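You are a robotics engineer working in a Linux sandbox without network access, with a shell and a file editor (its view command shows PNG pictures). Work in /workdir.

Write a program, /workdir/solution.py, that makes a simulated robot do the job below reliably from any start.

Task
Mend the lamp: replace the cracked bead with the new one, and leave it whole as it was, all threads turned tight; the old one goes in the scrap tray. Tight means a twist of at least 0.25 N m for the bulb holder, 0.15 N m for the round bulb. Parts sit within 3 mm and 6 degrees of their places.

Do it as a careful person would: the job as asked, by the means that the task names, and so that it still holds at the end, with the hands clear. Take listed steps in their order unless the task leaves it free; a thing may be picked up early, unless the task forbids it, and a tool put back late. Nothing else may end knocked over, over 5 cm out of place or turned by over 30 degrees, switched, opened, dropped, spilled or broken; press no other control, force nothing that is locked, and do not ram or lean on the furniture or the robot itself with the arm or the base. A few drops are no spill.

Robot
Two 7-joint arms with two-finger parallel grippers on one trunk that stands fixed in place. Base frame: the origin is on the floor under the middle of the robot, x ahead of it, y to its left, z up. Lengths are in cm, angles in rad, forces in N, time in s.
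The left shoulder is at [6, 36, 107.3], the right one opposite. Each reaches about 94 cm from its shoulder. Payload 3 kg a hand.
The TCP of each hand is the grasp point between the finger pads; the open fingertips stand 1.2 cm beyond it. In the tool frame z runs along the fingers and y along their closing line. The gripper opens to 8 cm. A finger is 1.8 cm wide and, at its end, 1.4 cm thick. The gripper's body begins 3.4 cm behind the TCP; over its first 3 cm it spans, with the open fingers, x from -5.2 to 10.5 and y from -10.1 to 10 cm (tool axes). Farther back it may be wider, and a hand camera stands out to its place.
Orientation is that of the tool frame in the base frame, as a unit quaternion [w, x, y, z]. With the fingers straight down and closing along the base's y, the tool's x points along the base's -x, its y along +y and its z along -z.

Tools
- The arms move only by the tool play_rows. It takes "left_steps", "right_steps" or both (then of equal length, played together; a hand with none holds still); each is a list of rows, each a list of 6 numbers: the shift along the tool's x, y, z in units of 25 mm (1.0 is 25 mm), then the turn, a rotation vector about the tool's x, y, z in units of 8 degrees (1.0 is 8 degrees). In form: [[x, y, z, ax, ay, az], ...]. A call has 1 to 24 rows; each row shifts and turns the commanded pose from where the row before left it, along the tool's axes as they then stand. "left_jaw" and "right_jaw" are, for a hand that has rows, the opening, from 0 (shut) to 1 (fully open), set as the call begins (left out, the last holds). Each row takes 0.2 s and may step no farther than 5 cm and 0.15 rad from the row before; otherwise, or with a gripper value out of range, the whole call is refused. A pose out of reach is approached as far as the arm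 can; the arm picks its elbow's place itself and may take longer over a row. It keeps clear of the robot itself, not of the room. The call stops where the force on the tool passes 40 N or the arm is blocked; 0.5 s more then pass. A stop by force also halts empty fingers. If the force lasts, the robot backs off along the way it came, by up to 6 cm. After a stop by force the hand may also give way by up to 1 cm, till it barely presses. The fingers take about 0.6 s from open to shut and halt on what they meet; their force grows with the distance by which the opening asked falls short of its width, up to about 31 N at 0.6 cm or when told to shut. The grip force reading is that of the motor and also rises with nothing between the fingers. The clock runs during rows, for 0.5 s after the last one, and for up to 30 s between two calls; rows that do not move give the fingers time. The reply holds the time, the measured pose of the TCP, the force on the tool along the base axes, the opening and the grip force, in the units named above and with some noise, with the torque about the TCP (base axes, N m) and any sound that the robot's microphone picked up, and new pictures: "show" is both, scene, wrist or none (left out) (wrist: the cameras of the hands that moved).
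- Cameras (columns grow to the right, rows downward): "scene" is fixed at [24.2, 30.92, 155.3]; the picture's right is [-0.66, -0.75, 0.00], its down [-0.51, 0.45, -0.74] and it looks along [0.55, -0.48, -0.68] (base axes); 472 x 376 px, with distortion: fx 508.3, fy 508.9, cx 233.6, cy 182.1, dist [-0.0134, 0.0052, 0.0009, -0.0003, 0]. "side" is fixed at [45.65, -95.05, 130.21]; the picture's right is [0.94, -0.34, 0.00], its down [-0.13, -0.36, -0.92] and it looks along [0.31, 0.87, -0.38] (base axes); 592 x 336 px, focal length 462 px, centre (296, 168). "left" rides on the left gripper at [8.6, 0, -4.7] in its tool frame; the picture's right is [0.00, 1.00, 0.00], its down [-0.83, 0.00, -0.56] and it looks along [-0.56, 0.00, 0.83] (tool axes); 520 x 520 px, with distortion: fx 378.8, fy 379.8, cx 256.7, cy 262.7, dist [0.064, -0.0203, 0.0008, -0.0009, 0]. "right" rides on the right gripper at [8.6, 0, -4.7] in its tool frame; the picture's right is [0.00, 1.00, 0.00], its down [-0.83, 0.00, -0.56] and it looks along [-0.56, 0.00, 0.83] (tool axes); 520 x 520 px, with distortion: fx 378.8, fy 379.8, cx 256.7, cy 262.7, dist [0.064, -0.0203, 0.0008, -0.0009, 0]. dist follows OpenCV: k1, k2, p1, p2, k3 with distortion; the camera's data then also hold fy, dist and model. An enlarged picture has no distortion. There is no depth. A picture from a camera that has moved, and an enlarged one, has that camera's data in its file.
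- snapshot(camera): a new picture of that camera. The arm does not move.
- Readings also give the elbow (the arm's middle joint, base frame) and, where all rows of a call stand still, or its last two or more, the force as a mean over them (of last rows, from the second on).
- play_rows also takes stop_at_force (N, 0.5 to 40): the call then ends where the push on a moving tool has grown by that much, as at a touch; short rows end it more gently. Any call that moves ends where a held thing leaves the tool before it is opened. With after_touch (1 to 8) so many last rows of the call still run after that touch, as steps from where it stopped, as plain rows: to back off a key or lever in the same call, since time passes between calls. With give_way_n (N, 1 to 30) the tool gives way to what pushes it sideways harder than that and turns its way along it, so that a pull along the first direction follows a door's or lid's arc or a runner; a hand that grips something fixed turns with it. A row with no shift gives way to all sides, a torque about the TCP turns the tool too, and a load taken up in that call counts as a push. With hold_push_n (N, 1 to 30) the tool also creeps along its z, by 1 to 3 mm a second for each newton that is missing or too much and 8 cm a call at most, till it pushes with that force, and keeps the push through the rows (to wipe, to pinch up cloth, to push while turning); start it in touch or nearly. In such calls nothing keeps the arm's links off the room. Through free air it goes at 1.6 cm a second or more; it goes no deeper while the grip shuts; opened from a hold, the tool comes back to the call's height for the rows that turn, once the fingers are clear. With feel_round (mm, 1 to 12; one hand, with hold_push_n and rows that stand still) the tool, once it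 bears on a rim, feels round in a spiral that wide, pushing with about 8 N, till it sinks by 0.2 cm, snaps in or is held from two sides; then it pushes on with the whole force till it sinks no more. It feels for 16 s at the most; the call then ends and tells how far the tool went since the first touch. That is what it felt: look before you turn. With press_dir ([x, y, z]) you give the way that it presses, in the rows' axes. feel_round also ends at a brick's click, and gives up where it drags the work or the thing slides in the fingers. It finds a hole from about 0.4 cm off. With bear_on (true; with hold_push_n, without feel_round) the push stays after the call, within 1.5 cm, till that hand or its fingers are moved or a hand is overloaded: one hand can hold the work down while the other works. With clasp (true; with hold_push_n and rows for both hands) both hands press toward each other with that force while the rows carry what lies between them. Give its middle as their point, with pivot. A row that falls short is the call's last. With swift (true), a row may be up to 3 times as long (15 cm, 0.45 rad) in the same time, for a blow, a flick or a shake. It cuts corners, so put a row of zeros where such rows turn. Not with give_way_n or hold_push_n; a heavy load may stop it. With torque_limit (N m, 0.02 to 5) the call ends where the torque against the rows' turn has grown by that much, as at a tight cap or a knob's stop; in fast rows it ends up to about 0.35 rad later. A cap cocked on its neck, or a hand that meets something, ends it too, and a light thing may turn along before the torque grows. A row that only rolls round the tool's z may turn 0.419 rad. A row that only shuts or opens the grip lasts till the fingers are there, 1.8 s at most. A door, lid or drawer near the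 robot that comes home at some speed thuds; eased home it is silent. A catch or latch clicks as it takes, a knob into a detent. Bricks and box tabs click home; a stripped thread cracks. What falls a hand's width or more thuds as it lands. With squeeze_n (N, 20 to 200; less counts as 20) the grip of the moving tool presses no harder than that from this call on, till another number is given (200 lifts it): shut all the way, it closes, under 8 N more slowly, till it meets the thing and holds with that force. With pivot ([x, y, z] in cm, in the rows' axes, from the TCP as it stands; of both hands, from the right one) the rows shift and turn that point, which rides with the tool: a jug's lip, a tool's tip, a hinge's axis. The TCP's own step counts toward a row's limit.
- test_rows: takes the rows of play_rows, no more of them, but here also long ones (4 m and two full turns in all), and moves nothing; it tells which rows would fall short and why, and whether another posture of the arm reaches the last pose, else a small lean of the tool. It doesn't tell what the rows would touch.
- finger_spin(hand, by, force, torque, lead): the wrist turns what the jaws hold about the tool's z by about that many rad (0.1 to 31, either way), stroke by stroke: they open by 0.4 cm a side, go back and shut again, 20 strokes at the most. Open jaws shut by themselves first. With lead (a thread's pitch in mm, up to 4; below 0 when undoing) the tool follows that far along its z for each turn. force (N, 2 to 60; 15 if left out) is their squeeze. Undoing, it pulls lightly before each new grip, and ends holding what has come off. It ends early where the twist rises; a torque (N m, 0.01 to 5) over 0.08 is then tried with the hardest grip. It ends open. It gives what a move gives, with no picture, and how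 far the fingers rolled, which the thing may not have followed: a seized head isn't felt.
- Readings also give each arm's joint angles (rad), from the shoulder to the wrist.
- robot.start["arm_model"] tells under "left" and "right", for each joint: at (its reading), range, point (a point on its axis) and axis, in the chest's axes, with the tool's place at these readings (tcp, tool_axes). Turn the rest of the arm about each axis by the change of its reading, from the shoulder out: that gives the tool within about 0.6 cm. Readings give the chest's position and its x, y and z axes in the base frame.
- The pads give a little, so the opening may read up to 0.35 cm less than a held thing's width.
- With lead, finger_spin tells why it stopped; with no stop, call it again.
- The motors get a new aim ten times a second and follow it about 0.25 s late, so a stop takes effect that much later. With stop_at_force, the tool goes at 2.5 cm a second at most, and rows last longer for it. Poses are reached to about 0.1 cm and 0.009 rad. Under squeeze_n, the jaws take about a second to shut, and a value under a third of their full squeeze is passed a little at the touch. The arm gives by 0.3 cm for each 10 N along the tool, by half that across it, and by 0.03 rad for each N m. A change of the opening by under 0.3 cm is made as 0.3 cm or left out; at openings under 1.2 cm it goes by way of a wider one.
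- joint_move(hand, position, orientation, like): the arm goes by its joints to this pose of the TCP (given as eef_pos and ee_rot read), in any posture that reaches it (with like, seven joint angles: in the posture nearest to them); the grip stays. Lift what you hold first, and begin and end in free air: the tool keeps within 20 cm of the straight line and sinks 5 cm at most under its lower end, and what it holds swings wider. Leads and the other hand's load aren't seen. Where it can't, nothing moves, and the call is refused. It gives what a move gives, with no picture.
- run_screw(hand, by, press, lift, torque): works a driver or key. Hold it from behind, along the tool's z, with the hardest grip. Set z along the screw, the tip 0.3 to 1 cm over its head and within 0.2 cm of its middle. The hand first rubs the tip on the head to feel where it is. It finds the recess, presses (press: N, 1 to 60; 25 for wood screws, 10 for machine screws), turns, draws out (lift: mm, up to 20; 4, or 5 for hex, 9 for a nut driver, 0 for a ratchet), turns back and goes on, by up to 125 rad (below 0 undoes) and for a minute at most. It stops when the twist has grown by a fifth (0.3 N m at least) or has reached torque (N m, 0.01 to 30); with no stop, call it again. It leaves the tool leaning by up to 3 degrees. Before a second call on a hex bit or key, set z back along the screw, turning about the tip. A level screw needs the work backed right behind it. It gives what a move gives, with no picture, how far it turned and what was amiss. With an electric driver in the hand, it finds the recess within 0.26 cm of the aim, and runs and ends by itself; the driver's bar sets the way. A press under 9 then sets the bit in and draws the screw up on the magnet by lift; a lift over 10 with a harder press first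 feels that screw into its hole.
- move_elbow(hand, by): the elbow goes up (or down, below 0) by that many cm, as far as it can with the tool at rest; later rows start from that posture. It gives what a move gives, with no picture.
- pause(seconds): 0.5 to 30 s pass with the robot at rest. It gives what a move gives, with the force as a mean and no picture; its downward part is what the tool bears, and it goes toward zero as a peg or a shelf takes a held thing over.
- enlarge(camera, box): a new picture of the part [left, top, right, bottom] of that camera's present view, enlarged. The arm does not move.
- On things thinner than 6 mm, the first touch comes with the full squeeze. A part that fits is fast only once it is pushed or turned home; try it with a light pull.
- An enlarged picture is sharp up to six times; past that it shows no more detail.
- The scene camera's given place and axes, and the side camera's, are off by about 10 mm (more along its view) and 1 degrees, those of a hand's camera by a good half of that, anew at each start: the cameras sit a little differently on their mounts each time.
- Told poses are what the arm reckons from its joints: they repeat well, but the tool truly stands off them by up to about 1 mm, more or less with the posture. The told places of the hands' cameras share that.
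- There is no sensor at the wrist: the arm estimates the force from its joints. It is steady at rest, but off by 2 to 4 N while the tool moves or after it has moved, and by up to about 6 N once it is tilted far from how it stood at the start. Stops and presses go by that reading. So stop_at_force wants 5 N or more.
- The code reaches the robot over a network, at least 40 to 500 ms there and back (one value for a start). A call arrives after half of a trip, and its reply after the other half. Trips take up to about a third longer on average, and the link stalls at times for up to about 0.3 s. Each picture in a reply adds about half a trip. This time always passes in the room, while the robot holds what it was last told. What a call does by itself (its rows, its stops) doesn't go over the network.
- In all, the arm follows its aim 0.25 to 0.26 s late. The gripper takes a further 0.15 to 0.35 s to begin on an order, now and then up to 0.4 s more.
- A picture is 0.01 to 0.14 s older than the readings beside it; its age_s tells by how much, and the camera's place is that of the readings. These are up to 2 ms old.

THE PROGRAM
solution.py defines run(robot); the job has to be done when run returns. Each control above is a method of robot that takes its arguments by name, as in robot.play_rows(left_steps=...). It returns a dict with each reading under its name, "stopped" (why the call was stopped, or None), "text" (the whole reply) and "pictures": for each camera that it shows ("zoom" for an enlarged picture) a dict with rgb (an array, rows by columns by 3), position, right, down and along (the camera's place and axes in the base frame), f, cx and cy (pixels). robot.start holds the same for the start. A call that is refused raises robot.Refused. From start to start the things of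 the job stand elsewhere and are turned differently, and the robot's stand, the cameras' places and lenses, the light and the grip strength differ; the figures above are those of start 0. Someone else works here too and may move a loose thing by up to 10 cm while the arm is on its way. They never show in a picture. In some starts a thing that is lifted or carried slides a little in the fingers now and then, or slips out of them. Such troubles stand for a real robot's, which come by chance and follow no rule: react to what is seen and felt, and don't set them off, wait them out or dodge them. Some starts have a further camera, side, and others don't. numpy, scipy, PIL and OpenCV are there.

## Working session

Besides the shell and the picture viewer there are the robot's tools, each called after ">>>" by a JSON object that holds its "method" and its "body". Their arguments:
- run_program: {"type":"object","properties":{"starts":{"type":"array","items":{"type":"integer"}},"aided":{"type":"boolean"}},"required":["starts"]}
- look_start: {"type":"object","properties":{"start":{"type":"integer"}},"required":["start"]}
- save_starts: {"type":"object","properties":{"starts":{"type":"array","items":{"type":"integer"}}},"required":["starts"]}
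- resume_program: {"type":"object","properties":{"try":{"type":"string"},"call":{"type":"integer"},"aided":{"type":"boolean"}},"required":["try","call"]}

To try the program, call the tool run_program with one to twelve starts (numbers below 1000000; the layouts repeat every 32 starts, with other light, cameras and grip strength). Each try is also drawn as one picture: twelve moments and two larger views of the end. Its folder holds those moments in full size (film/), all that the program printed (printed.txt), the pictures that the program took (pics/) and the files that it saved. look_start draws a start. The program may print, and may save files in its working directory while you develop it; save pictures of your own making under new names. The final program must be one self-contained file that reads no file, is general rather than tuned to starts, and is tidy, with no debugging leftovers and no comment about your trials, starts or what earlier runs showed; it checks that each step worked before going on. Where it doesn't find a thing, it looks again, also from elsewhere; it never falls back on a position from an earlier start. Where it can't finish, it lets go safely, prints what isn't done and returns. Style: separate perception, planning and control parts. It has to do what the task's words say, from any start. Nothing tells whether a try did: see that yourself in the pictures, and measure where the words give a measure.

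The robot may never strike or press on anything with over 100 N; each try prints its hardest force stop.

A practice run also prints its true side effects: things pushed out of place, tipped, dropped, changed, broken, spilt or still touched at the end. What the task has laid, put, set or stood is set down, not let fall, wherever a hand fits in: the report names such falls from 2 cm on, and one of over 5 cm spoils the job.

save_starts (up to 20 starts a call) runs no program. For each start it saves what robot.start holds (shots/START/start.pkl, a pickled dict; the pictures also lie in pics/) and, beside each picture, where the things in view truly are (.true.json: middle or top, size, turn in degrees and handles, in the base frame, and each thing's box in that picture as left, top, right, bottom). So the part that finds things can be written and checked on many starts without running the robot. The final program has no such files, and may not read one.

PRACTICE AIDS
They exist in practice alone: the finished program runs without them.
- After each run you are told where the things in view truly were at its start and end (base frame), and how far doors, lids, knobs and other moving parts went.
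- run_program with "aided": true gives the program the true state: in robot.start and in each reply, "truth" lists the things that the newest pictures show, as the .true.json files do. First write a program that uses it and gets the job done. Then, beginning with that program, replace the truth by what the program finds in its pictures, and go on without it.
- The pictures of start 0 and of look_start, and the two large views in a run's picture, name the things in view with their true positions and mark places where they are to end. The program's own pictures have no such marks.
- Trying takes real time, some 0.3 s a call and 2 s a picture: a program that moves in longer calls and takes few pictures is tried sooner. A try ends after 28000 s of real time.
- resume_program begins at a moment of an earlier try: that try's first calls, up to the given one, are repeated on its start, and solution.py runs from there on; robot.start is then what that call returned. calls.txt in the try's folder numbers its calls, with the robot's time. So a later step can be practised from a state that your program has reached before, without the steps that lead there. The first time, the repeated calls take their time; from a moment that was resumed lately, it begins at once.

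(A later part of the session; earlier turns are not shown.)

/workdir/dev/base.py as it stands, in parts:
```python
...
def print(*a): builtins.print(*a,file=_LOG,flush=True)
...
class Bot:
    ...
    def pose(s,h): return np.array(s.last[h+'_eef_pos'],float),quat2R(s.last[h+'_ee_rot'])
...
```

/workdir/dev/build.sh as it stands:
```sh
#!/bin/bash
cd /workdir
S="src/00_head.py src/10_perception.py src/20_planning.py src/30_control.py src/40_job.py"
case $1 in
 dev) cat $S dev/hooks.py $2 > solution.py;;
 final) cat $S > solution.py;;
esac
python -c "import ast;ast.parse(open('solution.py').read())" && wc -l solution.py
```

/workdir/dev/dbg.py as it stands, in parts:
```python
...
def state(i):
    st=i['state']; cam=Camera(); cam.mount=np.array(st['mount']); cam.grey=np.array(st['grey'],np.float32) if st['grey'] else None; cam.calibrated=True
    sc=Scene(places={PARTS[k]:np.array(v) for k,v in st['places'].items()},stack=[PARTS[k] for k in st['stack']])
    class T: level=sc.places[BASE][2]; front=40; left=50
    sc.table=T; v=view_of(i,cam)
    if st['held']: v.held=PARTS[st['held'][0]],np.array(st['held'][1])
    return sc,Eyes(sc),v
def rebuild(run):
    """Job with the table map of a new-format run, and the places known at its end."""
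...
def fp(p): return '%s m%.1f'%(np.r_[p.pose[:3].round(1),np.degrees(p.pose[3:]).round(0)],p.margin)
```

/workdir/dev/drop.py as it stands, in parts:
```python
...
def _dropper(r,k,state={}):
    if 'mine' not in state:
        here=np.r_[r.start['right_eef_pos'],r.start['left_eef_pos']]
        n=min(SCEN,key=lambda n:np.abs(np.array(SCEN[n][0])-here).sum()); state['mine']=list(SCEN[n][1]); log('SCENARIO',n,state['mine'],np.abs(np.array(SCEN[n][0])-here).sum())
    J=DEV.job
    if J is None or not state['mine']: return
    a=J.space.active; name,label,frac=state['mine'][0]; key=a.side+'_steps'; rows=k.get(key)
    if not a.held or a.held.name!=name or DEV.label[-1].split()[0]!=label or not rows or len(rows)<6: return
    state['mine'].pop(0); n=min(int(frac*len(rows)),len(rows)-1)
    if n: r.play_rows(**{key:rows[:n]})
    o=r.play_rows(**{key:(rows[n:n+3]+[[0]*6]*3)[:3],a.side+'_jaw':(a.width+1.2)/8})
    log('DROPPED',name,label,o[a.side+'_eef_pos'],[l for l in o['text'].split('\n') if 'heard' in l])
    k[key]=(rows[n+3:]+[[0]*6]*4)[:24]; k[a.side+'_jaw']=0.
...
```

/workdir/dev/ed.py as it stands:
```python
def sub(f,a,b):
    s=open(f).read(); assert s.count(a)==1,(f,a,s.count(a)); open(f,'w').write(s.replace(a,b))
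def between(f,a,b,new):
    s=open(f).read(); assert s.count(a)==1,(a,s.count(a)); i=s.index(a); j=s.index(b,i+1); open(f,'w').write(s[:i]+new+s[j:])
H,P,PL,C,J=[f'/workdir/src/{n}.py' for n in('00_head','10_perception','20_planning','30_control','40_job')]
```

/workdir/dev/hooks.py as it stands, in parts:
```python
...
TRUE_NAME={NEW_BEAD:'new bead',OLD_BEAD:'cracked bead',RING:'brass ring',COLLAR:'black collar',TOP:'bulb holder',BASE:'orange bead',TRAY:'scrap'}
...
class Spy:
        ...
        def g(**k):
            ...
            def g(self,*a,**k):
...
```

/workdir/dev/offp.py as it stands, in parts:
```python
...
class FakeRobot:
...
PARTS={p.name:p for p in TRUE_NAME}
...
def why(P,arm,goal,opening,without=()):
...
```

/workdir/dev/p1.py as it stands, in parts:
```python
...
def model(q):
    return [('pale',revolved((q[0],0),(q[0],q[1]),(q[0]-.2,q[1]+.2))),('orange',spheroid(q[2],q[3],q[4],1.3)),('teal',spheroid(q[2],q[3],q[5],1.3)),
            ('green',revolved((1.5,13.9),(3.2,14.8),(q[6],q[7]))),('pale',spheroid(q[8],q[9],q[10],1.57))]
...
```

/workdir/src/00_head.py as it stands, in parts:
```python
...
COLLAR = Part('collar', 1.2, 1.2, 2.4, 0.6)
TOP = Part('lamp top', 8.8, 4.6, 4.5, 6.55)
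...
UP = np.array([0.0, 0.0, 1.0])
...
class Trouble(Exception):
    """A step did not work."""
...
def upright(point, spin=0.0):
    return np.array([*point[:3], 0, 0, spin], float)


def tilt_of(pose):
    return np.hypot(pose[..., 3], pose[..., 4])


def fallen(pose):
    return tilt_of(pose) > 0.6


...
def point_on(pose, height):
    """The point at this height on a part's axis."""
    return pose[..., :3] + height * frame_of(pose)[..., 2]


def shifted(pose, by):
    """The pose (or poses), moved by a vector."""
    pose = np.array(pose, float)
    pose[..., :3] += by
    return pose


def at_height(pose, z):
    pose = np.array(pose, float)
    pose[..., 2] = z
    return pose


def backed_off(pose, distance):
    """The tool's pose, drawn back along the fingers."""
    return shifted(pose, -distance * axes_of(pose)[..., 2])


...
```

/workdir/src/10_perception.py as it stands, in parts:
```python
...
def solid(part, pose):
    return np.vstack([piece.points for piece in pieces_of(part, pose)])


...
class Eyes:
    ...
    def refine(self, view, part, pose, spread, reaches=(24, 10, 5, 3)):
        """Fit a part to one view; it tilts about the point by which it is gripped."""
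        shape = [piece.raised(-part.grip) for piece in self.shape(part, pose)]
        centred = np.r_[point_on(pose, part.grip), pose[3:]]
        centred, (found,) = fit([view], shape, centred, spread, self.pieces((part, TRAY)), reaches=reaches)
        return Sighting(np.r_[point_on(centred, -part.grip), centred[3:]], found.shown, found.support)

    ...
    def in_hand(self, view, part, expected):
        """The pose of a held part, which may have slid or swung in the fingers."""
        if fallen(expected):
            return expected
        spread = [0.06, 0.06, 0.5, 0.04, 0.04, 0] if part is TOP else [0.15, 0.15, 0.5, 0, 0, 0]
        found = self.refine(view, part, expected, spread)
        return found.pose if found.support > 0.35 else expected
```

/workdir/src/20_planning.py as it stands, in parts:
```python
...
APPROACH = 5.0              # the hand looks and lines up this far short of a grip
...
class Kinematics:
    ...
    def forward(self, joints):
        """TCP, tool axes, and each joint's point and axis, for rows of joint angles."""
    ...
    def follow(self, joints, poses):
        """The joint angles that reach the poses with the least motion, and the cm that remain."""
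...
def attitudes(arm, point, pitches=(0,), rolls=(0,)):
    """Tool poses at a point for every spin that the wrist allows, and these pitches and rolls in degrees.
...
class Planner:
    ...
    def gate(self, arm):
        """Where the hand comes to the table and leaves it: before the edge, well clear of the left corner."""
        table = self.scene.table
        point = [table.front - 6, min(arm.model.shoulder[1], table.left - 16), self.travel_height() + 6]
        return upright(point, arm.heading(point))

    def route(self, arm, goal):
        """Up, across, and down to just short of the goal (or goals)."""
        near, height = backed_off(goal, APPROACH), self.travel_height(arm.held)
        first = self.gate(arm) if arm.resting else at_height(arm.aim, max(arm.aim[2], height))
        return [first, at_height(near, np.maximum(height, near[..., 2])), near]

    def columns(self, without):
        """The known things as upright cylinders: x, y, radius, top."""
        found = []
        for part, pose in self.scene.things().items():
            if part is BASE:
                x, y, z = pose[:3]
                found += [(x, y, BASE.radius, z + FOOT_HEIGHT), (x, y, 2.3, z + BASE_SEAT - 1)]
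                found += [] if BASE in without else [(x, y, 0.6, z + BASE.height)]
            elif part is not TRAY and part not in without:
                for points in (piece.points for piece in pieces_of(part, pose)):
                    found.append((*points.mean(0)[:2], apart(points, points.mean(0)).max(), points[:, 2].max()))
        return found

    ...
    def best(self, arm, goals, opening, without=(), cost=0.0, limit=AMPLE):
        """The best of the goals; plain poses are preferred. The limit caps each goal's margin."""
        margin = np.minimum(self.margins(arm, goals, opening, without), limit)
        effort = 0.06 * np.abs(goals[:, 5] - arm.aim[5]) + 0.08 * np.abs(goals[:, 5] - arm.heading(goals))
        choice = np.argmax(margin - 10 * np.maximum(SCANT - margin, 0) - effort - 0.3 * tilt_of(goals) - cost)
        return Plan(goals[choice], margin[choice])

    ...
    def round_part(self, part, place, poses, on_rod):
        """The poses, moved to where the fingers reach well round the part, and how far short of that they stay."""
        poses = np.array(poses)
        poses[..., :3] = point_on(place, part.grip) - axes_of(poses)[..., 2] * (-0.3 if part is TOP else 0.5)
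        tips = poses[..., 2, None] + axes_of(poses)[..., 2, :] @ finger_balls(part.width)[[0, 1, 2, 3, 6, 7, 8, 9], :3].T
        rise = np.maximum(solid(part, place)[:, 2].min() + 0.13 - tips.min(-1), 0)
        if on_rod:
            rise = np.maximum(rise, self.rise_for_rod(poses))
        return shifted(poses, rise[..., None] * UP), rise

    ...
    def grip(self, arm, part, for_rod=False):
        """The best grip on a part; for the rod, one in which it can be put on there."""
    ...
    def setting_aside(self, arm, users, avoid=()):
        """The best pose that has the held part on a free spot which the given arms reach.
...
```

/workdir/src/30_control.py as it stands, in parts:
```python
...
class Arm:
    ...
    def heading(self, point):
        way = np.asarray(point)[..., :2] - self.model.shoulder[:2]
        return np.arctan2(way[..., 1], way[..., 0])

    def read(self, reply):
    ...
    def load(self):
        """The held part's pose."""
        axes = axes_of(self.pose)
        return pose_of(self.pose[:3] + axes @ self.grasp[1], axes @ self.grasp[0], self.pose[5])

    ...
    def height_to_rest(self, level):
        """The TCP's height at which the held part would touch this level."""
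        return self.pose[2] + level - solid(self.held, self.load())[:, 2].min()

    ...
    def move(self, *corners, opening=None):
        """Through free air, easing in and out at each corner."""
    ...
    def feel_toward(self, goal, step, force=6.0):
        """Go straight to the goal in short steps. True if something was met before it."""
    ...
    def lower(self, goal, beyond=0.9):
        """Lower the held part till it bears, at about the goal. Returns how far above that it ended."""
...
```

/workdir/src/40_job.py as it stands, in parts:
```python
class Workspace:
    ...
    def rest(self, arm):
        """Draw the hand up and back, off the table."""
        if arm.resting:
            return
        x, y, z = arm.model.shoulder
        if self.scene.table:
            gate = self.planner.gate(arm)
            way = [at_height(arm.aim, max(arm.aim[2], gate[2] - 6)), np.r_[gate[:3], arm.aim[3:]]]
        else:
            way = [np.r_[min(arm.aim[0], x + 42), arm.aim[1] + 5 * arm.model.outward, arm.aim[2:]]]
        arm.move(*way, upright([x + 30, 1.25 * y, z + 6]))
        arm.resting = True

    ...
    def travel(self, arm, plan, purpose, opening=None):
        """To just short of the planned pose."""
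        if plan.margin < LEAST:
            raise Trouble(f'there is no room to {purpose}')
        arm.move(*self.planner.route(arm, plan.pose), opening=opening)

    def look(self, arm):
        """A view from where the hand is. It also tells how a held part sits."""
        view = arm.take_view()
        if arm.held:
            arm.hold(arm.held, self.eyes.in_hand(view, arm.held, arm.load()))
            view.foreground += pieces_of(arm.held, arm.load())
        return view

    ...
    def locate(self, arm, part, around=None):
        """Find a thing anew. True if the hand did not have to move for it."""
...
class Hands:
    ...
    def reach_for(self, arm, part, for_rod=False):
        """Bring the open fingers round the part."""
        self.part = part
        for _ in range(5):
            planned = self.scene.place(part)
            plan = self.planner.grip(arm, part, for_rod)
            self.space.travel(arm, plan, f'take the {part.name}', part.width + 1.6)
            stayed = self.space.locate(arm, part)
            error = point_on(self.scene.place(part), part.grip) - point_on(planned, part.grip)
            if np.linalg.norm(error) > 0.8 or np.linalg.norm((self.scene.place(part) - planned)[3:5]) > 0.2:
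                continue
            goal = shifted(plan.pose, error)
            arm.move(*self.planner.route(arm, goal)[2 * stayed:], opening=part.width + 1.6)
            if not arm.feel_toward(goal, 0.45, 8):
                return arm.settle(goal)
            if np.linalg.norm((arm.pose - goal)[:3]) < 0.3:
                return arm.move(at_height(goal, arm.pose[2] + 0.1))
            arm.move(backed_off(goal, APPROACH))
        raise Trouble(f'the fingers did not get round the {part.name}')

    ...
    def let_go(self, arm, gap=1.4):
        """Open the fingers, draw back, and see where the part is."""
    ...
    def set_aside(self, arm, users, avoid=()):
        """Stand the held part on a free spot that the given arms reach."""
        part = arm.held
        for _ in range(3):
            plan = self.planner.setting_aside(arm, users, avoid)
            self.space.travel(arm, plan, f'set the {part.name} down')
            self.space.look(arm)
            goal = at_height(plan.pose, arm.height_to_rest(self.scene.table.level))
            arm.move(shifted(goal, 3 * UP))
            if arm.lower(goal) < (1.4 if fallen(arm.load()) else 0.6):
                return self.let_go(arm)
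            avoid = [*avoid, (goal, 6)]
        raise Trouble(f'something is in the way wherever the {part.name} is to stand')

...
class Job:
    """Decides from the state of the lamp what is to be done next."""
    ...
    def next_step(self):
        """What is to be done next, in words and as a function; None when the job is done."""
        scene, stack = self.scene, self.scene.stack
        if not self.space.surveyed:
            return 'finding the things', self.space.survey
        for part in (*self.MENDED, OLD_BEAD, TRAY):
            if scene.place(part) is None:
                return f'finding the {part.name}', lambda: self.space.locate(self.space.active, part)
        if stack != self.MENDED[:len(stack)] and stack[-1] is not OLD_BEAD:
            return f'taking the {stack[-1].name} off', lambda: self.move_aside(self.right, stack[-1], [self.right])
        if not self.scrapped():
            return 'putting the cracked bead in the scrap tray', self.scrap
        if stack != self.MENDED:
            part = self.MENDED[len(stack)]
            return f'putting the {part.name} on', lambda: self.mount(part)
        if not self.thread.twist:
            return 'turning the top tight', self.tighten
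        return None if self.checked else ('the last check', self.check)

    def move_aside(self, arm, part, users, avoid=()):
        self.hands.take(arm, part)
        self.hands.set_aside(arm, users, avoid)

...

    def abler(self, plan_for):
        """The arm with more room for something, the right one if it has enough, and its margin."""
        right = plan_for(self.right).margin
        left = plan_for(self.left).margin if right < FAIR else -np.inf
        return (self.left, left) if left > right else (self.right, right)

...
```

```bash
cd /workdir/dev && python - <<'E'
import json,glob,numpy as np,pickle
np.set_printoptions(precision=2,suppress=True)
A={'left':[],'right':[]}
for f in glob.glob('/workdir/runs/02[3-6]_start*/index.jsonl'):
    if '026_start20' in f: continue
    for l in open(f):
        i=json.loads(l)
        for s in A: A[s].append(i['read'][s+'_joint angles']+[int(f.split('/')[-2].replace('_start','')) if 0 else 0]); 
        j=np.array(i['read']['right_joint angles'])
        if np.abs(j[[0,2,4]]).max()>1.9: print(f.split('/')[-2],i['n'],i['label'][-40:],j)
for s in A:
    a=np.array(A[s])[:,:7]; print(s); print(np.percentile(a,[0,0.2,50,99.8,100],axis=0))
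st=pickle.load(open('/workdir/shots/20/start.pkl','rb')); print(st['arm_model']['right']['at'],st['right_joint angles'],st['arm_model']['left']['at'])
E
```

```text
025_start12 196 d / reach_for new bead / locate new bead [ 0.13  0.96  0.49  1.59 -2.24  0.11 -1.38]
025_start12 203 mount new bead / take new bead [ 0.24  1.07  0.39  1.41 -2.05  0.06 -1.53]
025_start12 528 end [ 2.15  0.94 -2.62  2.59  0.42  1.44 -0.72]
026_start0 215 new bead / put_on_rod / locate lamp base [-0.57  0.55  0.62  1.97 -2.05 -0.11 -1.66]
026_start0 224  / put_on_rod / let_go / locate new bead [-0.7   0.81  0.79  1.93 -2.35  0.07 -1.55]
026_start0 226 take ring / reach_for ring / locate ring [-0.98  0.66  0.72  2.27 -2.6   0.52 -0.82]
026_start0 232 mount ring / take ring [-0.92  0.76  0.67  2.14 -2.59  0.5  -0.87]
026_start0 475 end [-2.44  1.14  2.42  2.58 -0.63  1.57  0.35]
025_start9 317 p / reach_for lamp top / locate lamp top [-0.29  0.41  0.31  2.39 -2.19  0.78 -0.46]
025_start9 323 mount lamp top / take lamp top [-0.31  0.5   0.27  2.27 -2.24  0.74 -0.48]
025_start2 212 d / reach_for new bead / locate new bead [ 0.66  0.64  0.07  1.97 -1.92  0.45 -0.78]
025_start2 218 mount new bead / take new bead [ 0.63  0.75  0.06  1.84 -1.92  0.42 -0.81]
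023_start25 175 aside new bead / take new bead / look_at [-2.43  1.11  2.44  2.56 -0.62  1.58  0.35]
023_start25 177 aside new bead / take new bead / look_at [-2.43  1.11  2.44  2.56 -0.62  1.58  0.35]
023_start25 179 d / reach_for new bead / locate new bead [-2.43  1.12  2.44  2.56 -0.62  1.58  0.35]
023_start25 186 ad / move_aside new bead / take new bead [-2.43  1.12  2.44  2.56 -0.62  1.58  0.35]
023_start25 188 w bead / move_aside new bead / set_aside [-2.43  1.12  2.44  2.56 -0.62  1.58  0.35]
023_start25 194 d / set_aside / let_go / locate new bead [-2.43  1.12  2.44  2.56 -0.62  1.58  0.35]
023_start25 200 d / reach_for new bead / locate new bead [-1.74 -1.19  2.49  1.2  -0.16  1.06 -1.23]
023_start25 208 mount new bead / take new bead [-1.78 -1.23  2.48  1.21 -0.14  0.99 -1.25]
023_start25 210 new bead / put_on_rod / locate lamp base [-1.84 -1.01  2.38  1.21 -0.1   1.36 -1.23]
023_start25 219  / put_on_rod / let_go / locate new bead [-1.87 -1.12  2.4   1.2  -0.07  1.27 -1.18]
023_start25 222 take ring / reach_for ring / locate ring [-2.24 -0.94  2.33  1.72  0.87  0.88 -0.09]
023_start25 228 mount ring / take ring [-2.28 -1.    2.38  1.7   0.9   0.83 -0.11]
023_start25 230 unt ring / put_on_rod / locate lamp base [-1.94 -0.77  2.35  1.52  0.59  1.1  -0.32]
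023_start25 239 ring / put_on_rod / let_go / locate ring [-1.95 -0.83  2.37  1.53  0.64  1.04 -0.34]
023_start25 241 ollar / reach_for collar / locate collar [-2.24 -0.78  2.34  2.    0.85  0.74 -0.55]
023_start25 248 mount collar / take collar [-2.27 -0.85  2.39  1.98  0.93  0.7  -0.59]
023_start25 250 t collar / put_on_rod / locate lamp base [-1.94 -0.78  2.34  1.51  0.61  1.11 -0.33]
023_start25 258 ar / put_on_rod / let_go / locate collar [-1.95 -0.83  2.36  1.52  0.64  1.06 -0.35]
023_start25 260 p / reach_for lamp top / locate lamp top [-2.02 -0.77  2.31  1.85  0.74  0.86 -0.46]
023_start25 267 mount lamp top / take lamp top [-2.05 -0.82  2.37  1.84  0.78  0.81 -0.48]
023_start25 269 lamp top / put_on_rod / locate lamp base [-1.9  -0.73  2.27  1.49  0.57  1.18 -0.3 ]
023_start25 279  / put_on_rod / let_go / locate lamp top [-1.83 -0.81  2.16  1.49  0.68  1.2   0.25]
023_start25 281 n / reach_for lamp top / locate lamp top [-1.9  -0.77  2.26  1.48  0.62  1.18 -0.33]
023_start25 287 tighten / do_up [-2.03 -0.75  2.47  1.52  0.52  1.05 -2.75]
023_start25 295 tighten / do_up [-2.01 -0.76  2.45  1.52  0.53  1.05 -2.75]
023_start25 303 tighten / do_up [-2.01 -0.76  2.44  1.52  0.54  1.05 -2.76]
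023_start25 313 tighten / do_up [-1.99 -0.78  2.41  1.52  0.57  1.06 -2.77]
023_start25 322 tighten / do_up [-1.97 -0.79  2.39  1.51  0.58  1.07 -2.78]
023_start25 330 tighten / do_up [-2.03 -0.75  2.47  1.52  0.51  1.05 -3.17]
023_start25 374 tighten / do_up [-2.03 -0.75  2.47  1.52  0.51  1.06 -3.18]
023_start25 419 tighten / do_up [-2.01 -0.77  2.44  1.51  0.54  1.06 -3.19]
023_start25 454 check [-1.78 -0.95  2.    1.43  0.87  1.31 -0.3 ]
026_start1 332 p / reach_for lamp top / locate lamp top [-0.28  0.56  0.4   2.22  1.97  0.68  0.29]
026_start1 338 op / move_aside lamp top / take lamp top [-0.21  0.65  0.41  2.1   2.02  0.61  0.29]
026_start14 287 p / reach_for lamp top / locate lamp top [-0.67  0.49  0.42  2.36  2.02  0.71  0.22]
026_start14 294 op / move_aside lamp top / take lamp top [-0.59  0.57  0.43  2.26  2.08  0.66  0.21]
024_start27 193 aside new bead / take new bead / look_at [-2.43  1.11  2.44  2.56 -0.61  1.59  0.36]
024_start27 195 aside new bead / take new bead / look_at [-2.43  1.11  2.44  2.56 -0.61  1.59  0.36]
024_start27 199 d / reach_for new bead / locate new bead [-2.42  1.12  2.44  2.56 -0.61  1.59  0.36]
024_start27 206 ad / move_aside new bead / take new bead [-2.42  1.12  2.44  2.56 -0.61  1.59  0.36]
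024_start27 208 w bead / move_aside new bead / set_aside [-2.42  1.12  2.44  2.56 -0.61  1.59  0.36]
024_start27 217 d / set_aside / let_go / locate new bead [-2.42  1.12  2.44  2.56 -0.61  1.59  0.36]
024_start27 444 end [-2.44  1.11  2.44  2.57 -0.62  1.57  0.35]
025_start6 221 d / reach_for new bead / locate new bead [ 0.48  0.74 -0.1   1.78 -2.1   0.21 -0.74]
025_start6 228 mount new bead / take new bead [ 0.47  0.86 -0.11  1.63 -2.02  0.18 -0.84]
left
[[-0.45 -0.96 -0.57  0.43 -1.56  0.14 -2.15]
 [-0.44 -0.96 -0.57  1.02 -1.24  0.34 -1.71]
 [ 0.09 -0.83 -0.29  2.6  -0.22  1.35 -0.07]
 [ 0.64  1.14  0.26  2.61  0.09  1.45  1.71]
 [ 0.85  1.37  0.4   2.61  0.32  1.84  1.75]]
right
[[-2.44 -1.23 -2.62  0.64 -2.6  -0.45 -3.19]
 [-2.43 -1.06 -1.34  0.81 -2.05 -0.1  -3.08]
 [ 0.07  0.61  0.24  1.67 -0.16  0.97  0.05]
 [ 1.6   1.26  2.44  2.62  1.14  1.8   1.77]
 [ 2.15  1.37  2.49  2.63  2.08  1.94  1.8 ]]
[0.10123, -0.24051, 0.1014, 2.06542, 0.02548, 1.31493, 0.19303] [0.101, -0.241, 0.101, 2.065, 0.026, 1.314, 0.194] [0.19443, -0.20228, 0.12235, 2.19021, 0.02705, 1.15227, 0.30281]
```

```bash
cd /workdir/dev && grep -n "stopped.*40\|40 N\|passed" ../runs/026_start0/log.txt | cut -c1-220 | head -3; cat > q6.py <<'E'
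from dbg import *
def sim(R,way,j):
    last=R.pose; out=[]
    for w in way:
        for p in np.linspace(last,w,40)[1:]: j,_=R.model.follow(j,p[None]); out.append(j[0])
        last=w
    return np.array(out)
for r,n in (('026_start20',187),('023_start25',0),('024_start27',0),('026_start0',-1),('025_start12',-1),('024_start13',-1),('024_start22',-1)):
    J,d=rebuild(r) if r!='024_start63' else 0; R=J.right; P=J.planner
    if n==0: k=[k for k,i in enumerate(d) if i['cam']=='left'][0]
    elif n<0: k=len(d)-1
    else: k=[k for k,i in enumerate(d) if i['n']==n][0]+1
    i=d[k-1]; R.read(i['read']); R.aim=R.pose.copy(); J.scene.stack=[PARTS[s] for s in i['state']['stack']]
    x,y,z=R.model.shoulder; g=P.gate(R); up=at_height(R.aim,max(R.aim[2],g[2]-6))
    print(r,'from',R.pose,R.joints,'\n  real',np.array(d[k]['read']['right_joint angles']))
    for name,way in (('old',[up,np.r_[g[:3],R.aim[3:]],upright([x+30,1.25*y,z+6])]),('new',[up,upright(g,R.aim[5]),upright([x+30,1.25*y,z+6])]),('new2',[up,g,upright([x+30,1.25*y,z+6])])):
        o=sim(R,way,R.joints[None]); print('  ',name,'gate',o[77],'end',o[-1])
E
python q6.py
```

```text
414:      [228] 477.6 r n12 stop_at_force=8 [ 63.02 -46.23  75.5 ] F [0.3 1.4 0.8] M 0.21 w 4.45 q4 2.12 q7 -0.86 stops so far: 1, the hardest at 40 N stopped in row 12 (right hand): the force on the tool passed its limi
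415:      [229] 478.6 r n1  [ 63.16 -46.24  75.59] F [ 0.6  0.9 -0.3] M 0.22 w 4.45 q4 2.12 q7 -0.87 stops so far: 1, the hardest at 40 N
416:      [230] 480.0 r n1 right_jaw=0.00 [ 63.1  -46.26  75.51] F [ 0.8  0.9 -0.1] M 0.21 w 2.61 q4 2.12 q7 -0.86 stops so far: 1, the hardest at 40 N
026_start20 from [79.95  0.45 79.82  0.32 -0.72  3.34] [ 0.31  1.14  0.06  1.23 -1.2  -0.02 -1.82] 
  real [-2.86  0.32  2.59  2.46 -2.86 -0.57  0.55]
   old gate [-2.23  0.52  2.02  2.59 -3.01 -0.16 -0.63] end [-3.58  0.22  3.27  2.15 -3.11 -1.21  2.81]
   new gate [-2.17  0.6   2.17  2.63 -0.6   0.97 -2.88] end [-3.15  0.82  2.92  2.61 -0.17  1.34 -0.12]
   new2 gate [-0.54 -0.41  0.55  2.66  0.28  0.85 -0.21] end [-0.58 -0.82  0.23  2.61  0.17  1.34 -0.46]
023_start25 from [83.9  -3.13 81.05  0.23 -0.47  3.6 ] [ 0.04  1.23  0.54  1.1  -0.83  0.46 -2.81] 
  real [-2.43  1.11  2.44  2.56 -0.62  1.58  0.35]
   old gate [-2.36  0.69  2.07  2.88 -0.87  0.32 -3.11] end [-3.32  0.8   3.05  2.61 -0.07  1.33 -0.22]
   new gate [-0.92 -0.51  0.92  2.61  0.51  0.92 -3.99] end [-1.55 -1.32  0.78  2.53  0.77  1.77 -1.12]
   new2 gate [-0.47 -0.35  0.48  2.63  0.22  0.84 -0.16] end [-0.52 -0.81  0.18  2.61  0.14  1.34 -0.43]
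024_start27 from [82.73 -2.22 80.1   0.56 -0.56  3.72] [-0.11  1.34  0.7   1.22 -0.79  0.11 -3.08] 
  real [-2.43  1.11  2.44  2.56 -0.61  1.59  0.36]
   old gate [-2.04  0.98  1.62  2.76 -0.96  0.27 -3.33] end [-3.23  0.81  2.98  2.61 -0.12  1.33 -0.17]
   new gate [-1.94  0.51  1.96  2.48 -0.59  0.96 -3.28] end [-3.11  0.82  2.89  2.61 -0.19  1.35 -0.1 ]
   new2 gate [-0.61 -0.24  0.61  2.51  0.18  0.84 -0.14] end [-0.6  -0.82  0.25  2.61  0.18  1.34 -0.48]
026_start0 from [ 71.33 -20.44  97.29   0.02  -0.01   3.  ] [-0.66  0.86  1.17  1.64 -0.83  1.21 -2.31] 
  real [-2.44  1.14  2.42  2.58 -0.63  1.57  0.35]
   old gate [-1.81  0.8   2.    2.33 -0.73  1.29 -2.43] end [-2.85  0.89  2.7   2.59 -0.35  1.4   0.06]
   new gate [-1.81  0.78  2.    2.32 -0.73  1.3  -2.42] end [-2.85  0.89  2.69  2.59 -0.35  1.4   0.06]
   new2 gate [-2.19  0.44  2.26  2.36 -0.38  1.1   0.3 ] end [-2.56  1.03  2.51  2.57 -0.53  1.51  0.26]
025_start12 from [ 80.46 -30.68 103.46   0.35   0.    -1.56] [ 0.55  0.95 -1.04  1.1   1.11  1.59  1.21] 
  real [ 2.15  0.94 -2.62  2.59  0.42  1.44 -0.72]
   old gate [ 1.82  0.67 -2.02  2.54  0.97  1.29  0.76] end [ 2.18  0.92 -2.64  2.59  0.4   1.42 -0.7 ]
   new gate [ 1.91  0.85 -1.95  2.57  0.87  1.15  0.91] end [ 2.27  0.89 -2.69  2.59  0.35  1.4  -0.64]
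   new2 gate [ 2.07  0.63 -2.07  2.6   0.66  1.   -0.5 ] end [ 2.13  0.95 -2.6   2.59  0.44  1.44 -0.74]
024_start13 from [ 70.91 -16.58  97.26   0.     0.     2.69] [-0.17  0.56  0.56  1.64 -0.32  1.04 -2.21] 
  real [-1.02 -0.96  0.55  2.59  0.45  1.44 -0.74]
   old gate [-0.48 -0.34  0.45  2.4   0.17  1.06 -2.83] end [-1.03 -0.96  0.55  2.58  0.44  1.45 -0.75]
   new gate [-0.48 -0.34  0.45  2.4   0.17  1.06 -2.83] end [-1.03 -0.96  0.55  2.58  0.44  1.45 -0.75]
   new2 gate [-0.4  -0.33  0.38  2.4   0.14  1.05 -0.11] end [-0.45 -0.8   0.12  2.61  0.09  1.33 -0.38]
024_start22 from [72.19 -3.89 97.45 -0.   -0.    0.05] [ 0.44  0.68  0.01  1.31 -0.01  1.14  0.41] 
  real [ 0.03 -0.83 -0.25  2.61 -0.18  1.34 -0.1 ]
   old gate [ 0.19 -0.31 -0.18  2.41 -0.07  1.04  0.  ] end [ 0.03 -0.82 -0.25  2.61 -0.19  1.35 -0.1 ]
   new gate [ 0.19 -0.31 -0.18  2.4  -0.06  1.04  0.  ] end [ 0.03 -0.82 -0.25  2.61 -0.19  1.35 -0.1 ]
   new2 gate [ 0.19 -0.31 -0.18  2.4  -0.06  1.04  0.05] end [ 0.04 -0.82 -0.26  2.61 -0.2   1.35 -0.09]
```

```bash
cd /workdir/dev && cat > q7.py <<'E'
from dbg import *
import glob
def sim(model,last,ways,j):
    worst=np.full(len(j),9.)
    for w in ways:
        for s in np.linspace(0,1,30)[1:]:
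            j,_=model.follow(j,last+s*(w-last)); worst=np.minimum(worst,np.minimum(j-model.limits[:,0],model.limits[:,1]-j).min(1))
        last=w
    return j,worst
def elbow_up(model,j,pose):
    for _ in range(60):
        tcp,tool,pts,ax=model.forward(j); col=np.concatenate([np.cross(ax,tcp[:,None]-pts)/100,ax],2)
        n=np.linalg.svd(col)[0][:,:,-1]; dz=(model.forward(j+1e-3*n)[2][:,3,2]-pts[:,3,2])/1e-3
        j,_=model.follow(j+n*np.clip(dz*.03,-.05,.05)[:,None],pose)
    return j
res={}
for f in sorted(glob.glob('/workdir/runs/02[3-6]_start*/index.jsonl')):
    r=f.split('/')[-2]; n=int(r.split('start')[1])
    if n>31 or r in('026_start20',): pass
    if n>31: continue
    d=load(r); J=Job(FakeRobot(n))
    for side in ('right','left'):
        R=getattr(J,side); S=[i for i in d if i['cam']==side and ('let_go' in i['label'] or 'check' in i['label']) and abs(i['read'][side+'_joint angles'][2])<1.7]
        if not S: continue
        P=[];Q=[]
        for i in S: R.read(i['read']); P.append(R.pose); Q.append(R.joints)
        P=np.array(P);Q=np.array(Q); x,y,z=R.model.shoulder; lamp=S[0]['state']['places']['lamp base']
        gp=[np.clip(lamp[0]-22,45,56),y if side=='right' else 0,101]; g=np.tile(upright(gp,R.heading(gp)),(len(P),1)); up=at_height(P,np.maximum(P[:,2],95)); home=np.tile(upright([x+30,1.25*y,z+6]),(len(P),1))
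        out=np.tile(upright([x+52,y-22,z+6],-.4),(len(P),1)); g2=np.tile(upright([x+56,y,101]),(len(P),1))
        j1,_=sim(R.model,P,[up],Q)
        V={'old':(j1,[np.c_[g[:,:3],P[:,3:]],home]),'new2':(j1,[g,home]),'elbow':(elbow_up(R.model,j1,up),[g,home])}
        if side=='right': V['out']=(j1,[g2,out])
        for k,(j,w) in V.items():
            e,worst=sim(R.model,up,w,j); res.setdefault((side,k),[]).extend(zip(np.abs(e[:,[0,2,4]]).max(1),worst))
for k,v in res.items():
    v=np.array(v); print(k,len(v),'flipped %.1f%%'%(100*(v[:,0]>1.7).mean()),'limit<0.1 %.1f%%'%(100*(v[:,1]<.1).mean()),'<0.3 %.1f%%'%(100*(v[:,1]<.3).mean()))
E
timeout 570 python q7.py
```

```text
('right', 'old') 390 flipped 3.1% limit<0.1 3.1% <0.3 14.4%
('right', 'new2') 390 flipped 1.8% limit<0.1 0.3% <0.3 0.8%
('right', 'elbow') 390 flipped 0.3% limit<0.1 0.8% <0.3 1.0%
('right', 'out') 390 flipped 0.8% limit<0.1 0.3% <0.3 0.3%
('left', 'old') 50 flipped 0.0% limit<0.1 2.0% <0.3 14.0%
('left', 'new2') 50 flipped 0.0% limit<0.1 0.0% <0.3 0.0%
('left', 'elbow') 50 flipped 0.0% limit<0.1 0.0% <0.3 0.0%
```

```bash
cd /workdir && sed -n '404,418p' runs/026_start0/log.txt | cut -c1-260; grep -n "" runs/026_start0/calls.txt | sed -n '229,230p' | cut -c1-300
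```

```text
< grip right ring = Plan([ 63.04 -46.23  75.61  -0.24  -0.73   2.82] m2.1)  
> take right ring
> reach_for right ring True
< grip right ring True = Plan([ 63.04 -46.23  75.61  -0.24  -0.73   2.82] m2.1)  
      [225] 472.0 r n24 right_jaw=0.55 [ 59.83 -45.26  78.87] F [-0.1  1.9  0.5] M 0.12 w 4.45 q4 2.27 q7 -0.81
> locate right ring
      [226] 473.0 r n1 show=wrist [ 59.81 -45.26  78.88] F [0.2 2.  0.6] M 0.08 w 4.45 q4 2.27 q7 -0.82
< spot view ring [ 63.37 -46.34  73.99   0.     0.     0.  ] = True [ 63.42 -46.33  73.99   0.     0.     0.  ] ERR [ 0.02 -0.13 -0.01] tilt 0/0 
< locate = True  
      [227] 474.2 r n1 right_jaw=0.55 [ 59.81 -45.26  78.88] F [0.3 2.  0.7] M 0.09 w 4.45 q4 2.27 q7 -0.82
      [228] 477.6 r n12 stop_at_force=8 [ 63.02 -46.23  75.5 ] F [0.3 1.4 0.8] M 0.21 w 4.45 q4 2.12 q7 -0.86 stops so far: 1, the hardest at 40 N stopped in row 12 (right hand): the force on the tool passed its limit at 40 N (the readings are from after the s
      [229] 478.6 r n1  [ 63.16 -46.24  75.59] F [ 0.6  0.9 -0.3] M 0.22 w 4.45 q4 2.12 q7 -0.87 stops so far: 1, the hardest at 40 N
      [230] 480.0 r n1 right_jaw=0.00 [ 63.1  -46.26  75.51] F [ 0.8  0.9 -0.1] M 0.21 w 2.61 q4 2.12 q7 -0.86 stops so far: 1, the hardest at 40 N
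> lift right
      [231] 481.6 r n4 stop_at_force=8 [ 63.07 -46.28  77.1 ] F [ 1.   1.4 -0.3] M 0.14 w 2.61 q4 2.14 q7 -0.87 stops so far: 1, the hardest at 40 N
229:229 474.2 s play_rows
230:230 477.6 s play_rows
```

```bash
cd /workdir/dev && cat > e7.py <<'E'
from ed import *
between(P,"        spread = [0.06, 0.06, 0.5, 0.04, 0.04, 0] if part is TOP","\x00" if 0 else "        return found.pose if found.support > 0.35 else expected",'''        spread = [0.06, 0.06, 0.5, 0.04, 0.04, 0] if part is TOP else [0.15, 0.15, 0.5, 0, 0, 0]
        found = max((self.refine(view, part, shifted(expected, -slid * UP), spread) for slid in (0, 0.7, 1.4)),
                    key=lambda s: s.support - 0.1 * abs(s.pose[2] - expected[2]))
''')
sub(PL,"rise = np.maximum(solid(part, place)[:, 2].min() + 0.13 - tips.min(-1), 0)","rise = np.maximum(solid(part, place)[:, 2].min() + 0.13 + 0.25 * tilt_of(poses) - tips.min(-1), 0)")
sub(PL,'''    def columns(self, without):''','''    def leaving(self, arm):
        """The way off the table. The hand comes upright, and unwinds as far as there is room."""
        gate = self.gate(arm)
        goals = attitudes(arm, shifted(gate, -APPROACH * UP))
        return self.route(arm, self.best(arm, goals, arm.width, cost=0.5 * np.abs(goals[:, 5] - gate[5])).pose)

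    def columns(self, without):''')
between(J,"            gate = self.planner.gate(arm)\n","        else:\n            way = [np.r_[min","            way = self.planner.leaving(arm)\n")
sub(J,"            if not arm.feel_toward(goal, 0.45, 8):\n","            if not (arm.feel_toward(backed_off(goal, 0.8), 0.45, 8) or arm.feel_toward(goal, 0.12, 8)):\n")
between(J,"        part = arm.held\n        for _ in range(3):\n            plan = self.planner.setting_aside","        raise Trouble(f'something is in the way wherever",'''        part, before = arm.held, np.inf
        for _ in range(3):
            plan = self.planner.setting_aside(arm, users, avoid)
            self.space.travel(arm, plan, f'set the {part.name} down')
            self.space.look(arm)
            goal = at_height(plan.pose, arm.height_to_rest(self.scene.table.level))
            arm.move(shifted(goal, 3 * UP))
            early = arm.lower(goal)
            # If it bears as early in a second place, it has slid in the fingers.
            if early < (1.4 if fallen(arm.load()) else 0.6) or abs(early - before) < 0.2:
                return self.let_go(arm)
            avoid, before = [*avoid, (goal, 6)], early
''')
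sub(J,"lambda: self.space.locate(self.space.active, part)","lambda: self.search(part)")
sub(J,'''    def abler(self, plan_for):''','''    def search(self, part):
        """Look again for a lost part. It may have rolled under the shade, so a top that stands aside is moved."""
        top = self.scene.places.get(TOP)
        if top is not None and not fallen(top):
            self.move_aside(self.right, TOP, [self.right], [(top, 12)])
        self.space.locate(self.space.active, part, top)

    def abler(self, plan_for):''')
E
python e7.py; cat > z8.py <<'E'
from dbg import *
import glob
big=0;n=0;E_=[]
for r in sys.argv[1:]:
    for i in load(r):
        if i['cam'] not in('left','right') or not i['state']['held'] or 'undo' in i['label']: continue
        sc,E,v=state(i); part,exp=v.held
        if fallen(exp): continue
        T=i['truth'][TRUE_NAME[part]]; c=np.array(T['centre']); h=1.7 if part is TOP else part.height/2
        if np.linalg.norm(point_on(exp,h)-c)>3: continue
        got=E.in_hand(v,part,exp); e0,e1=point_on(exp,h)-c,point_on(got,h)-c; E_.append(e1)
        if abs(e1[2])>.35 or abs(e0[2])>.5 or got is exp: print(r,i['n'],part.name,'before',e0,'after',e1,'NOFIT' if got is exp else '')
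E_=np.array(E_); print(len(E_),E_.mean(0),E_.std(0))
E
(timeout 500 python z8.py 026_start16 026_start0 026_start1 026_start2 026_start3 026_start4 026_start7 026_start8 026_start14 026_start25 026_start30 >/tmp/a.txt 2>&1 &) ; timeout 500 python z8.py 024_start{27,22,13,14,15,17,18,19,21,23,28}; sleep 5; cat /tmp/a.txt
```

```text
024_start27 206 new bead before [ 0.05  0.14 -0.03] after [0.13 0.13 0.46] 
024_start27 208 new bead before [0.1  0.12 0.51] after [0.13 0.08 0.18] 
024_start19 237 collar before [-0.16  0.01 -0.12] after [-0.16  0.01 -0.12] NOFIT
176 [-0.05  0.   -0.06] [0.08 0.09 0.09]
026_start16 123 lamp top before [-0.16 -0.03  1.51] after [-0.11  0.07 -0.04] 
026_start16 126 lamp top before [0.12 0.17 1.49] after [-0.06  0.07 -0.08] 
026_start16 134 lamp top before [0.28 0.27 1.5 ] after [-0.06  0.14 -0.04] 
026_start16 142 lamp top before [0.52 0.21 1.39] after [-0.01  0.06 -0.06] 
026_start16 151 lamp top before [0.67 0.33 1.48] after [0.02 0.07 0.02] 
026_start16 159 lamp top before [0.96 0.32 1.31] after [ 0.01  0.07 -0.07] 
026_start16 167 lamp top before [1.2  0.39 1.28] after [-0.03  0.11 -0.1 ] 
026_start1 217 cracked bead before [-0.08 -0.04  0.65] after [0.14 0.11 0.19] 
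026_start1 280 collar before [-0.07  0.04 -0.04] after [-0.07  0.04 -0.04] NOFIT
026_start2 272 collar before [-0.21  0.09 -0.1 ] after [-0.36  0.02 -0.48] 
026_start2 274 collar before [-0.33  0.02 -0.53] after [-0.18  0.14 -0.17] 
026_start4 227 collar before [ 0.02 -0.    0.  ] after [ 0.02 -0.    0.  ] NOFIT
026_start30 180 cracked bead before [ 0.05  0.17 -0.15] after [ 0.05  0.17 -0.15] NOFIT
026_start30 235 collar before [ 0.15  0.16 -0.02] after [ 0.15  0.16 -0.02] NOFIT
161 [-0.02 -0.02 -0.09] [0.11 0.1  0.08]
```

```bash
cd /workdir/dev && cat > q8.py <<'E'
from dbg import *
J,d=rebuild('026_start30'); sc=J.scene; P=J.planner; R,L=J.right,J.left
i=[i for i in d if i['cam']=='right' and 'collar' in i['state']['places']][-1]; s2,_,_=state(i); sc.places=s2.places; sc.stack=s2.stack
R.read(i['read']); R.aim=R.pose.copy(); print({k.name:v.round(1).tolist() for k,v in sc.places.items()},i['truth']['black collar'],i['truth']['bulb stand']['centre'])
p=P.grip(R,COLLAR); print(fp(p)); print(why(P,R,p.pose,4,(COLLAR,)))
del sc.places[TOP]; p=P.grip(R,COLLAR); print(fp(p)); print(why(P,R,p.pose,4,(COLLAR,)))
cv2.imwrite('/workdir/view/m.png',cv2.imread(i['file']))
E
python q8.py
```

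```text
{'lamp base': [69.3, -7.9, 73.8, 0.0, 0.0, 0.0], 'lamp top': [67.6, -24.5, 74.0, 0.0, 0.0, 0.0], 'scrap tray': [83.2, -1.8, 73.9, 0.0, 0.0, 1.6], 'cracked bead': [82.1, -1.1, 74.4, 0.0, 0.0, 0.0], 'collar': [78.0, -26.7, 75.2, -1.1, -1.1, 2.4]} {'name': 'black collar', 'centre': [77.5, -26.4, 75.1], 'size': [2.4, 2.3, 1.2], 'yaw': 44.0, 'tilt': 90, 'foot_top_z': [73.6, 76.6]} [80.0, -23.0, 75.0]
[ 77.4 -26.1  75.7 -17.  -17.  -46. ] m-4.4
leg2 fing 1.3 body 0.7(#1 [ 70. -27.  85.]) above 6.2 q4 1.68 lim 0.60(7) short 0.00
      leg3 fing -4.4 body -0.7(#9 [ 70. -28.  84.]) above 1.6 q4 1.59 lim 0.60(7) short 0.00
[ 77.4 -26.1  75.7 -17.  -17.  -46. ] m-4.4
leg2 fing 1.3 body 4.2(#15 [ 69. -17.  82.]) above 6.2 q4 1.68 lim 0.60(7) short 0.00
      leg3 fing -4.4 body 0.1(#6 [ 79. -22.  81.]) above 1.6 q4 1.59 lim 0.60(7) short 0.00
```

View /workdir/view/m.png

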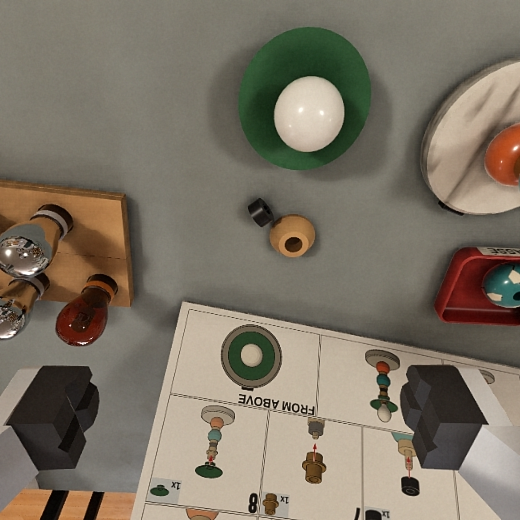

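```bash
cd /workdir && sed -i "s/state\['mine'\]=list(SCEN\[n\]\[1\]);/state['mine']=list(SCEN[n][1]) if np.abs(np.array(SCEN[n][0])-here).sum()<.2 else [];/" dev/mkdrop.py && python dev/mkdrop.py '{"16":[["collar","set_aside",0.3],["ring","set_aside",0.3]],"20":[["ring","put_on_rod",0.55],["collar","put_on_rod",0.7]]}' && grep -c "<.2" dev/drop.py && dev/build.sh dev dev/drop.py && cat dev/sumry.py | head -30
```

```text
1
1835 solution.py
import sys,re,glob
for d in sorted(glob.glob(f'/workdir/runs/{sys.argv[1]}_start*'),key=lambda d:int(d.split('start')[1])):
    L=open(d+'/log.txt').read().split('\n'); calls=[l for l in L if l.startswith('      [')]
    t=calls[-1].split()[1] if calls else 0
    tr=[]; 
    for i,l in enumerate(L):
        if l.startswith('!') and not L[i-1].startswith('!'):
            n=next((re.search(r'\[(\d+)\]',x).group(1) for x in L[i::-1] if x.startswith('      [')),0); tr.append(f'[{n}] '+l[2:130])
    looks=sum(l.startswith('> look_at') for l in L); miss=[l.split('[')[0][12:].strip() for l in L if l.startswith('< spot') and '= False' in l and 'scrap' not in l]
    probes=[]; 
    for i,l in enumerate(L):
        if l.startswith('> thread_on'):
            j=next(k for k in range(i+1,len(L)) if L[k].startswith(('< thread_on','! thread_on')) or k==len(L)-1); probes.append(1+sum(x.startswith('> lift') for x in L[i:j]))
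    hold=[l for l in calls if ' hold ' in l]; g=lambda l,k:int(re.search(k+r' (-?\d+)',l).group(1))
    M=[float(re.search(r' M (\S+)',l).group(1)) for l in calls[-40:] if ' r n1  [' in l]
    print(d.split('/')[-1],'t',t,'calls',len(calls),'looks',looks,'left' if any(' l n' in c for c in calls[3:]) else '','probes',probes,'Mmax',max(M,default=0),'foot %d>%d hold %d'%(g(hold[0],'foot'),g(hold[-1],'foot'),g(hold[-1],'hold')) if hold else '','unseen',{m:miss.count(m) for m in miss})
    for x in tr[:6]: print('     ',x)
    for l in L:
        if 'MOVED' in l or 'Traceback' in l or 'Error' in l: print('     ',l[:150])
```

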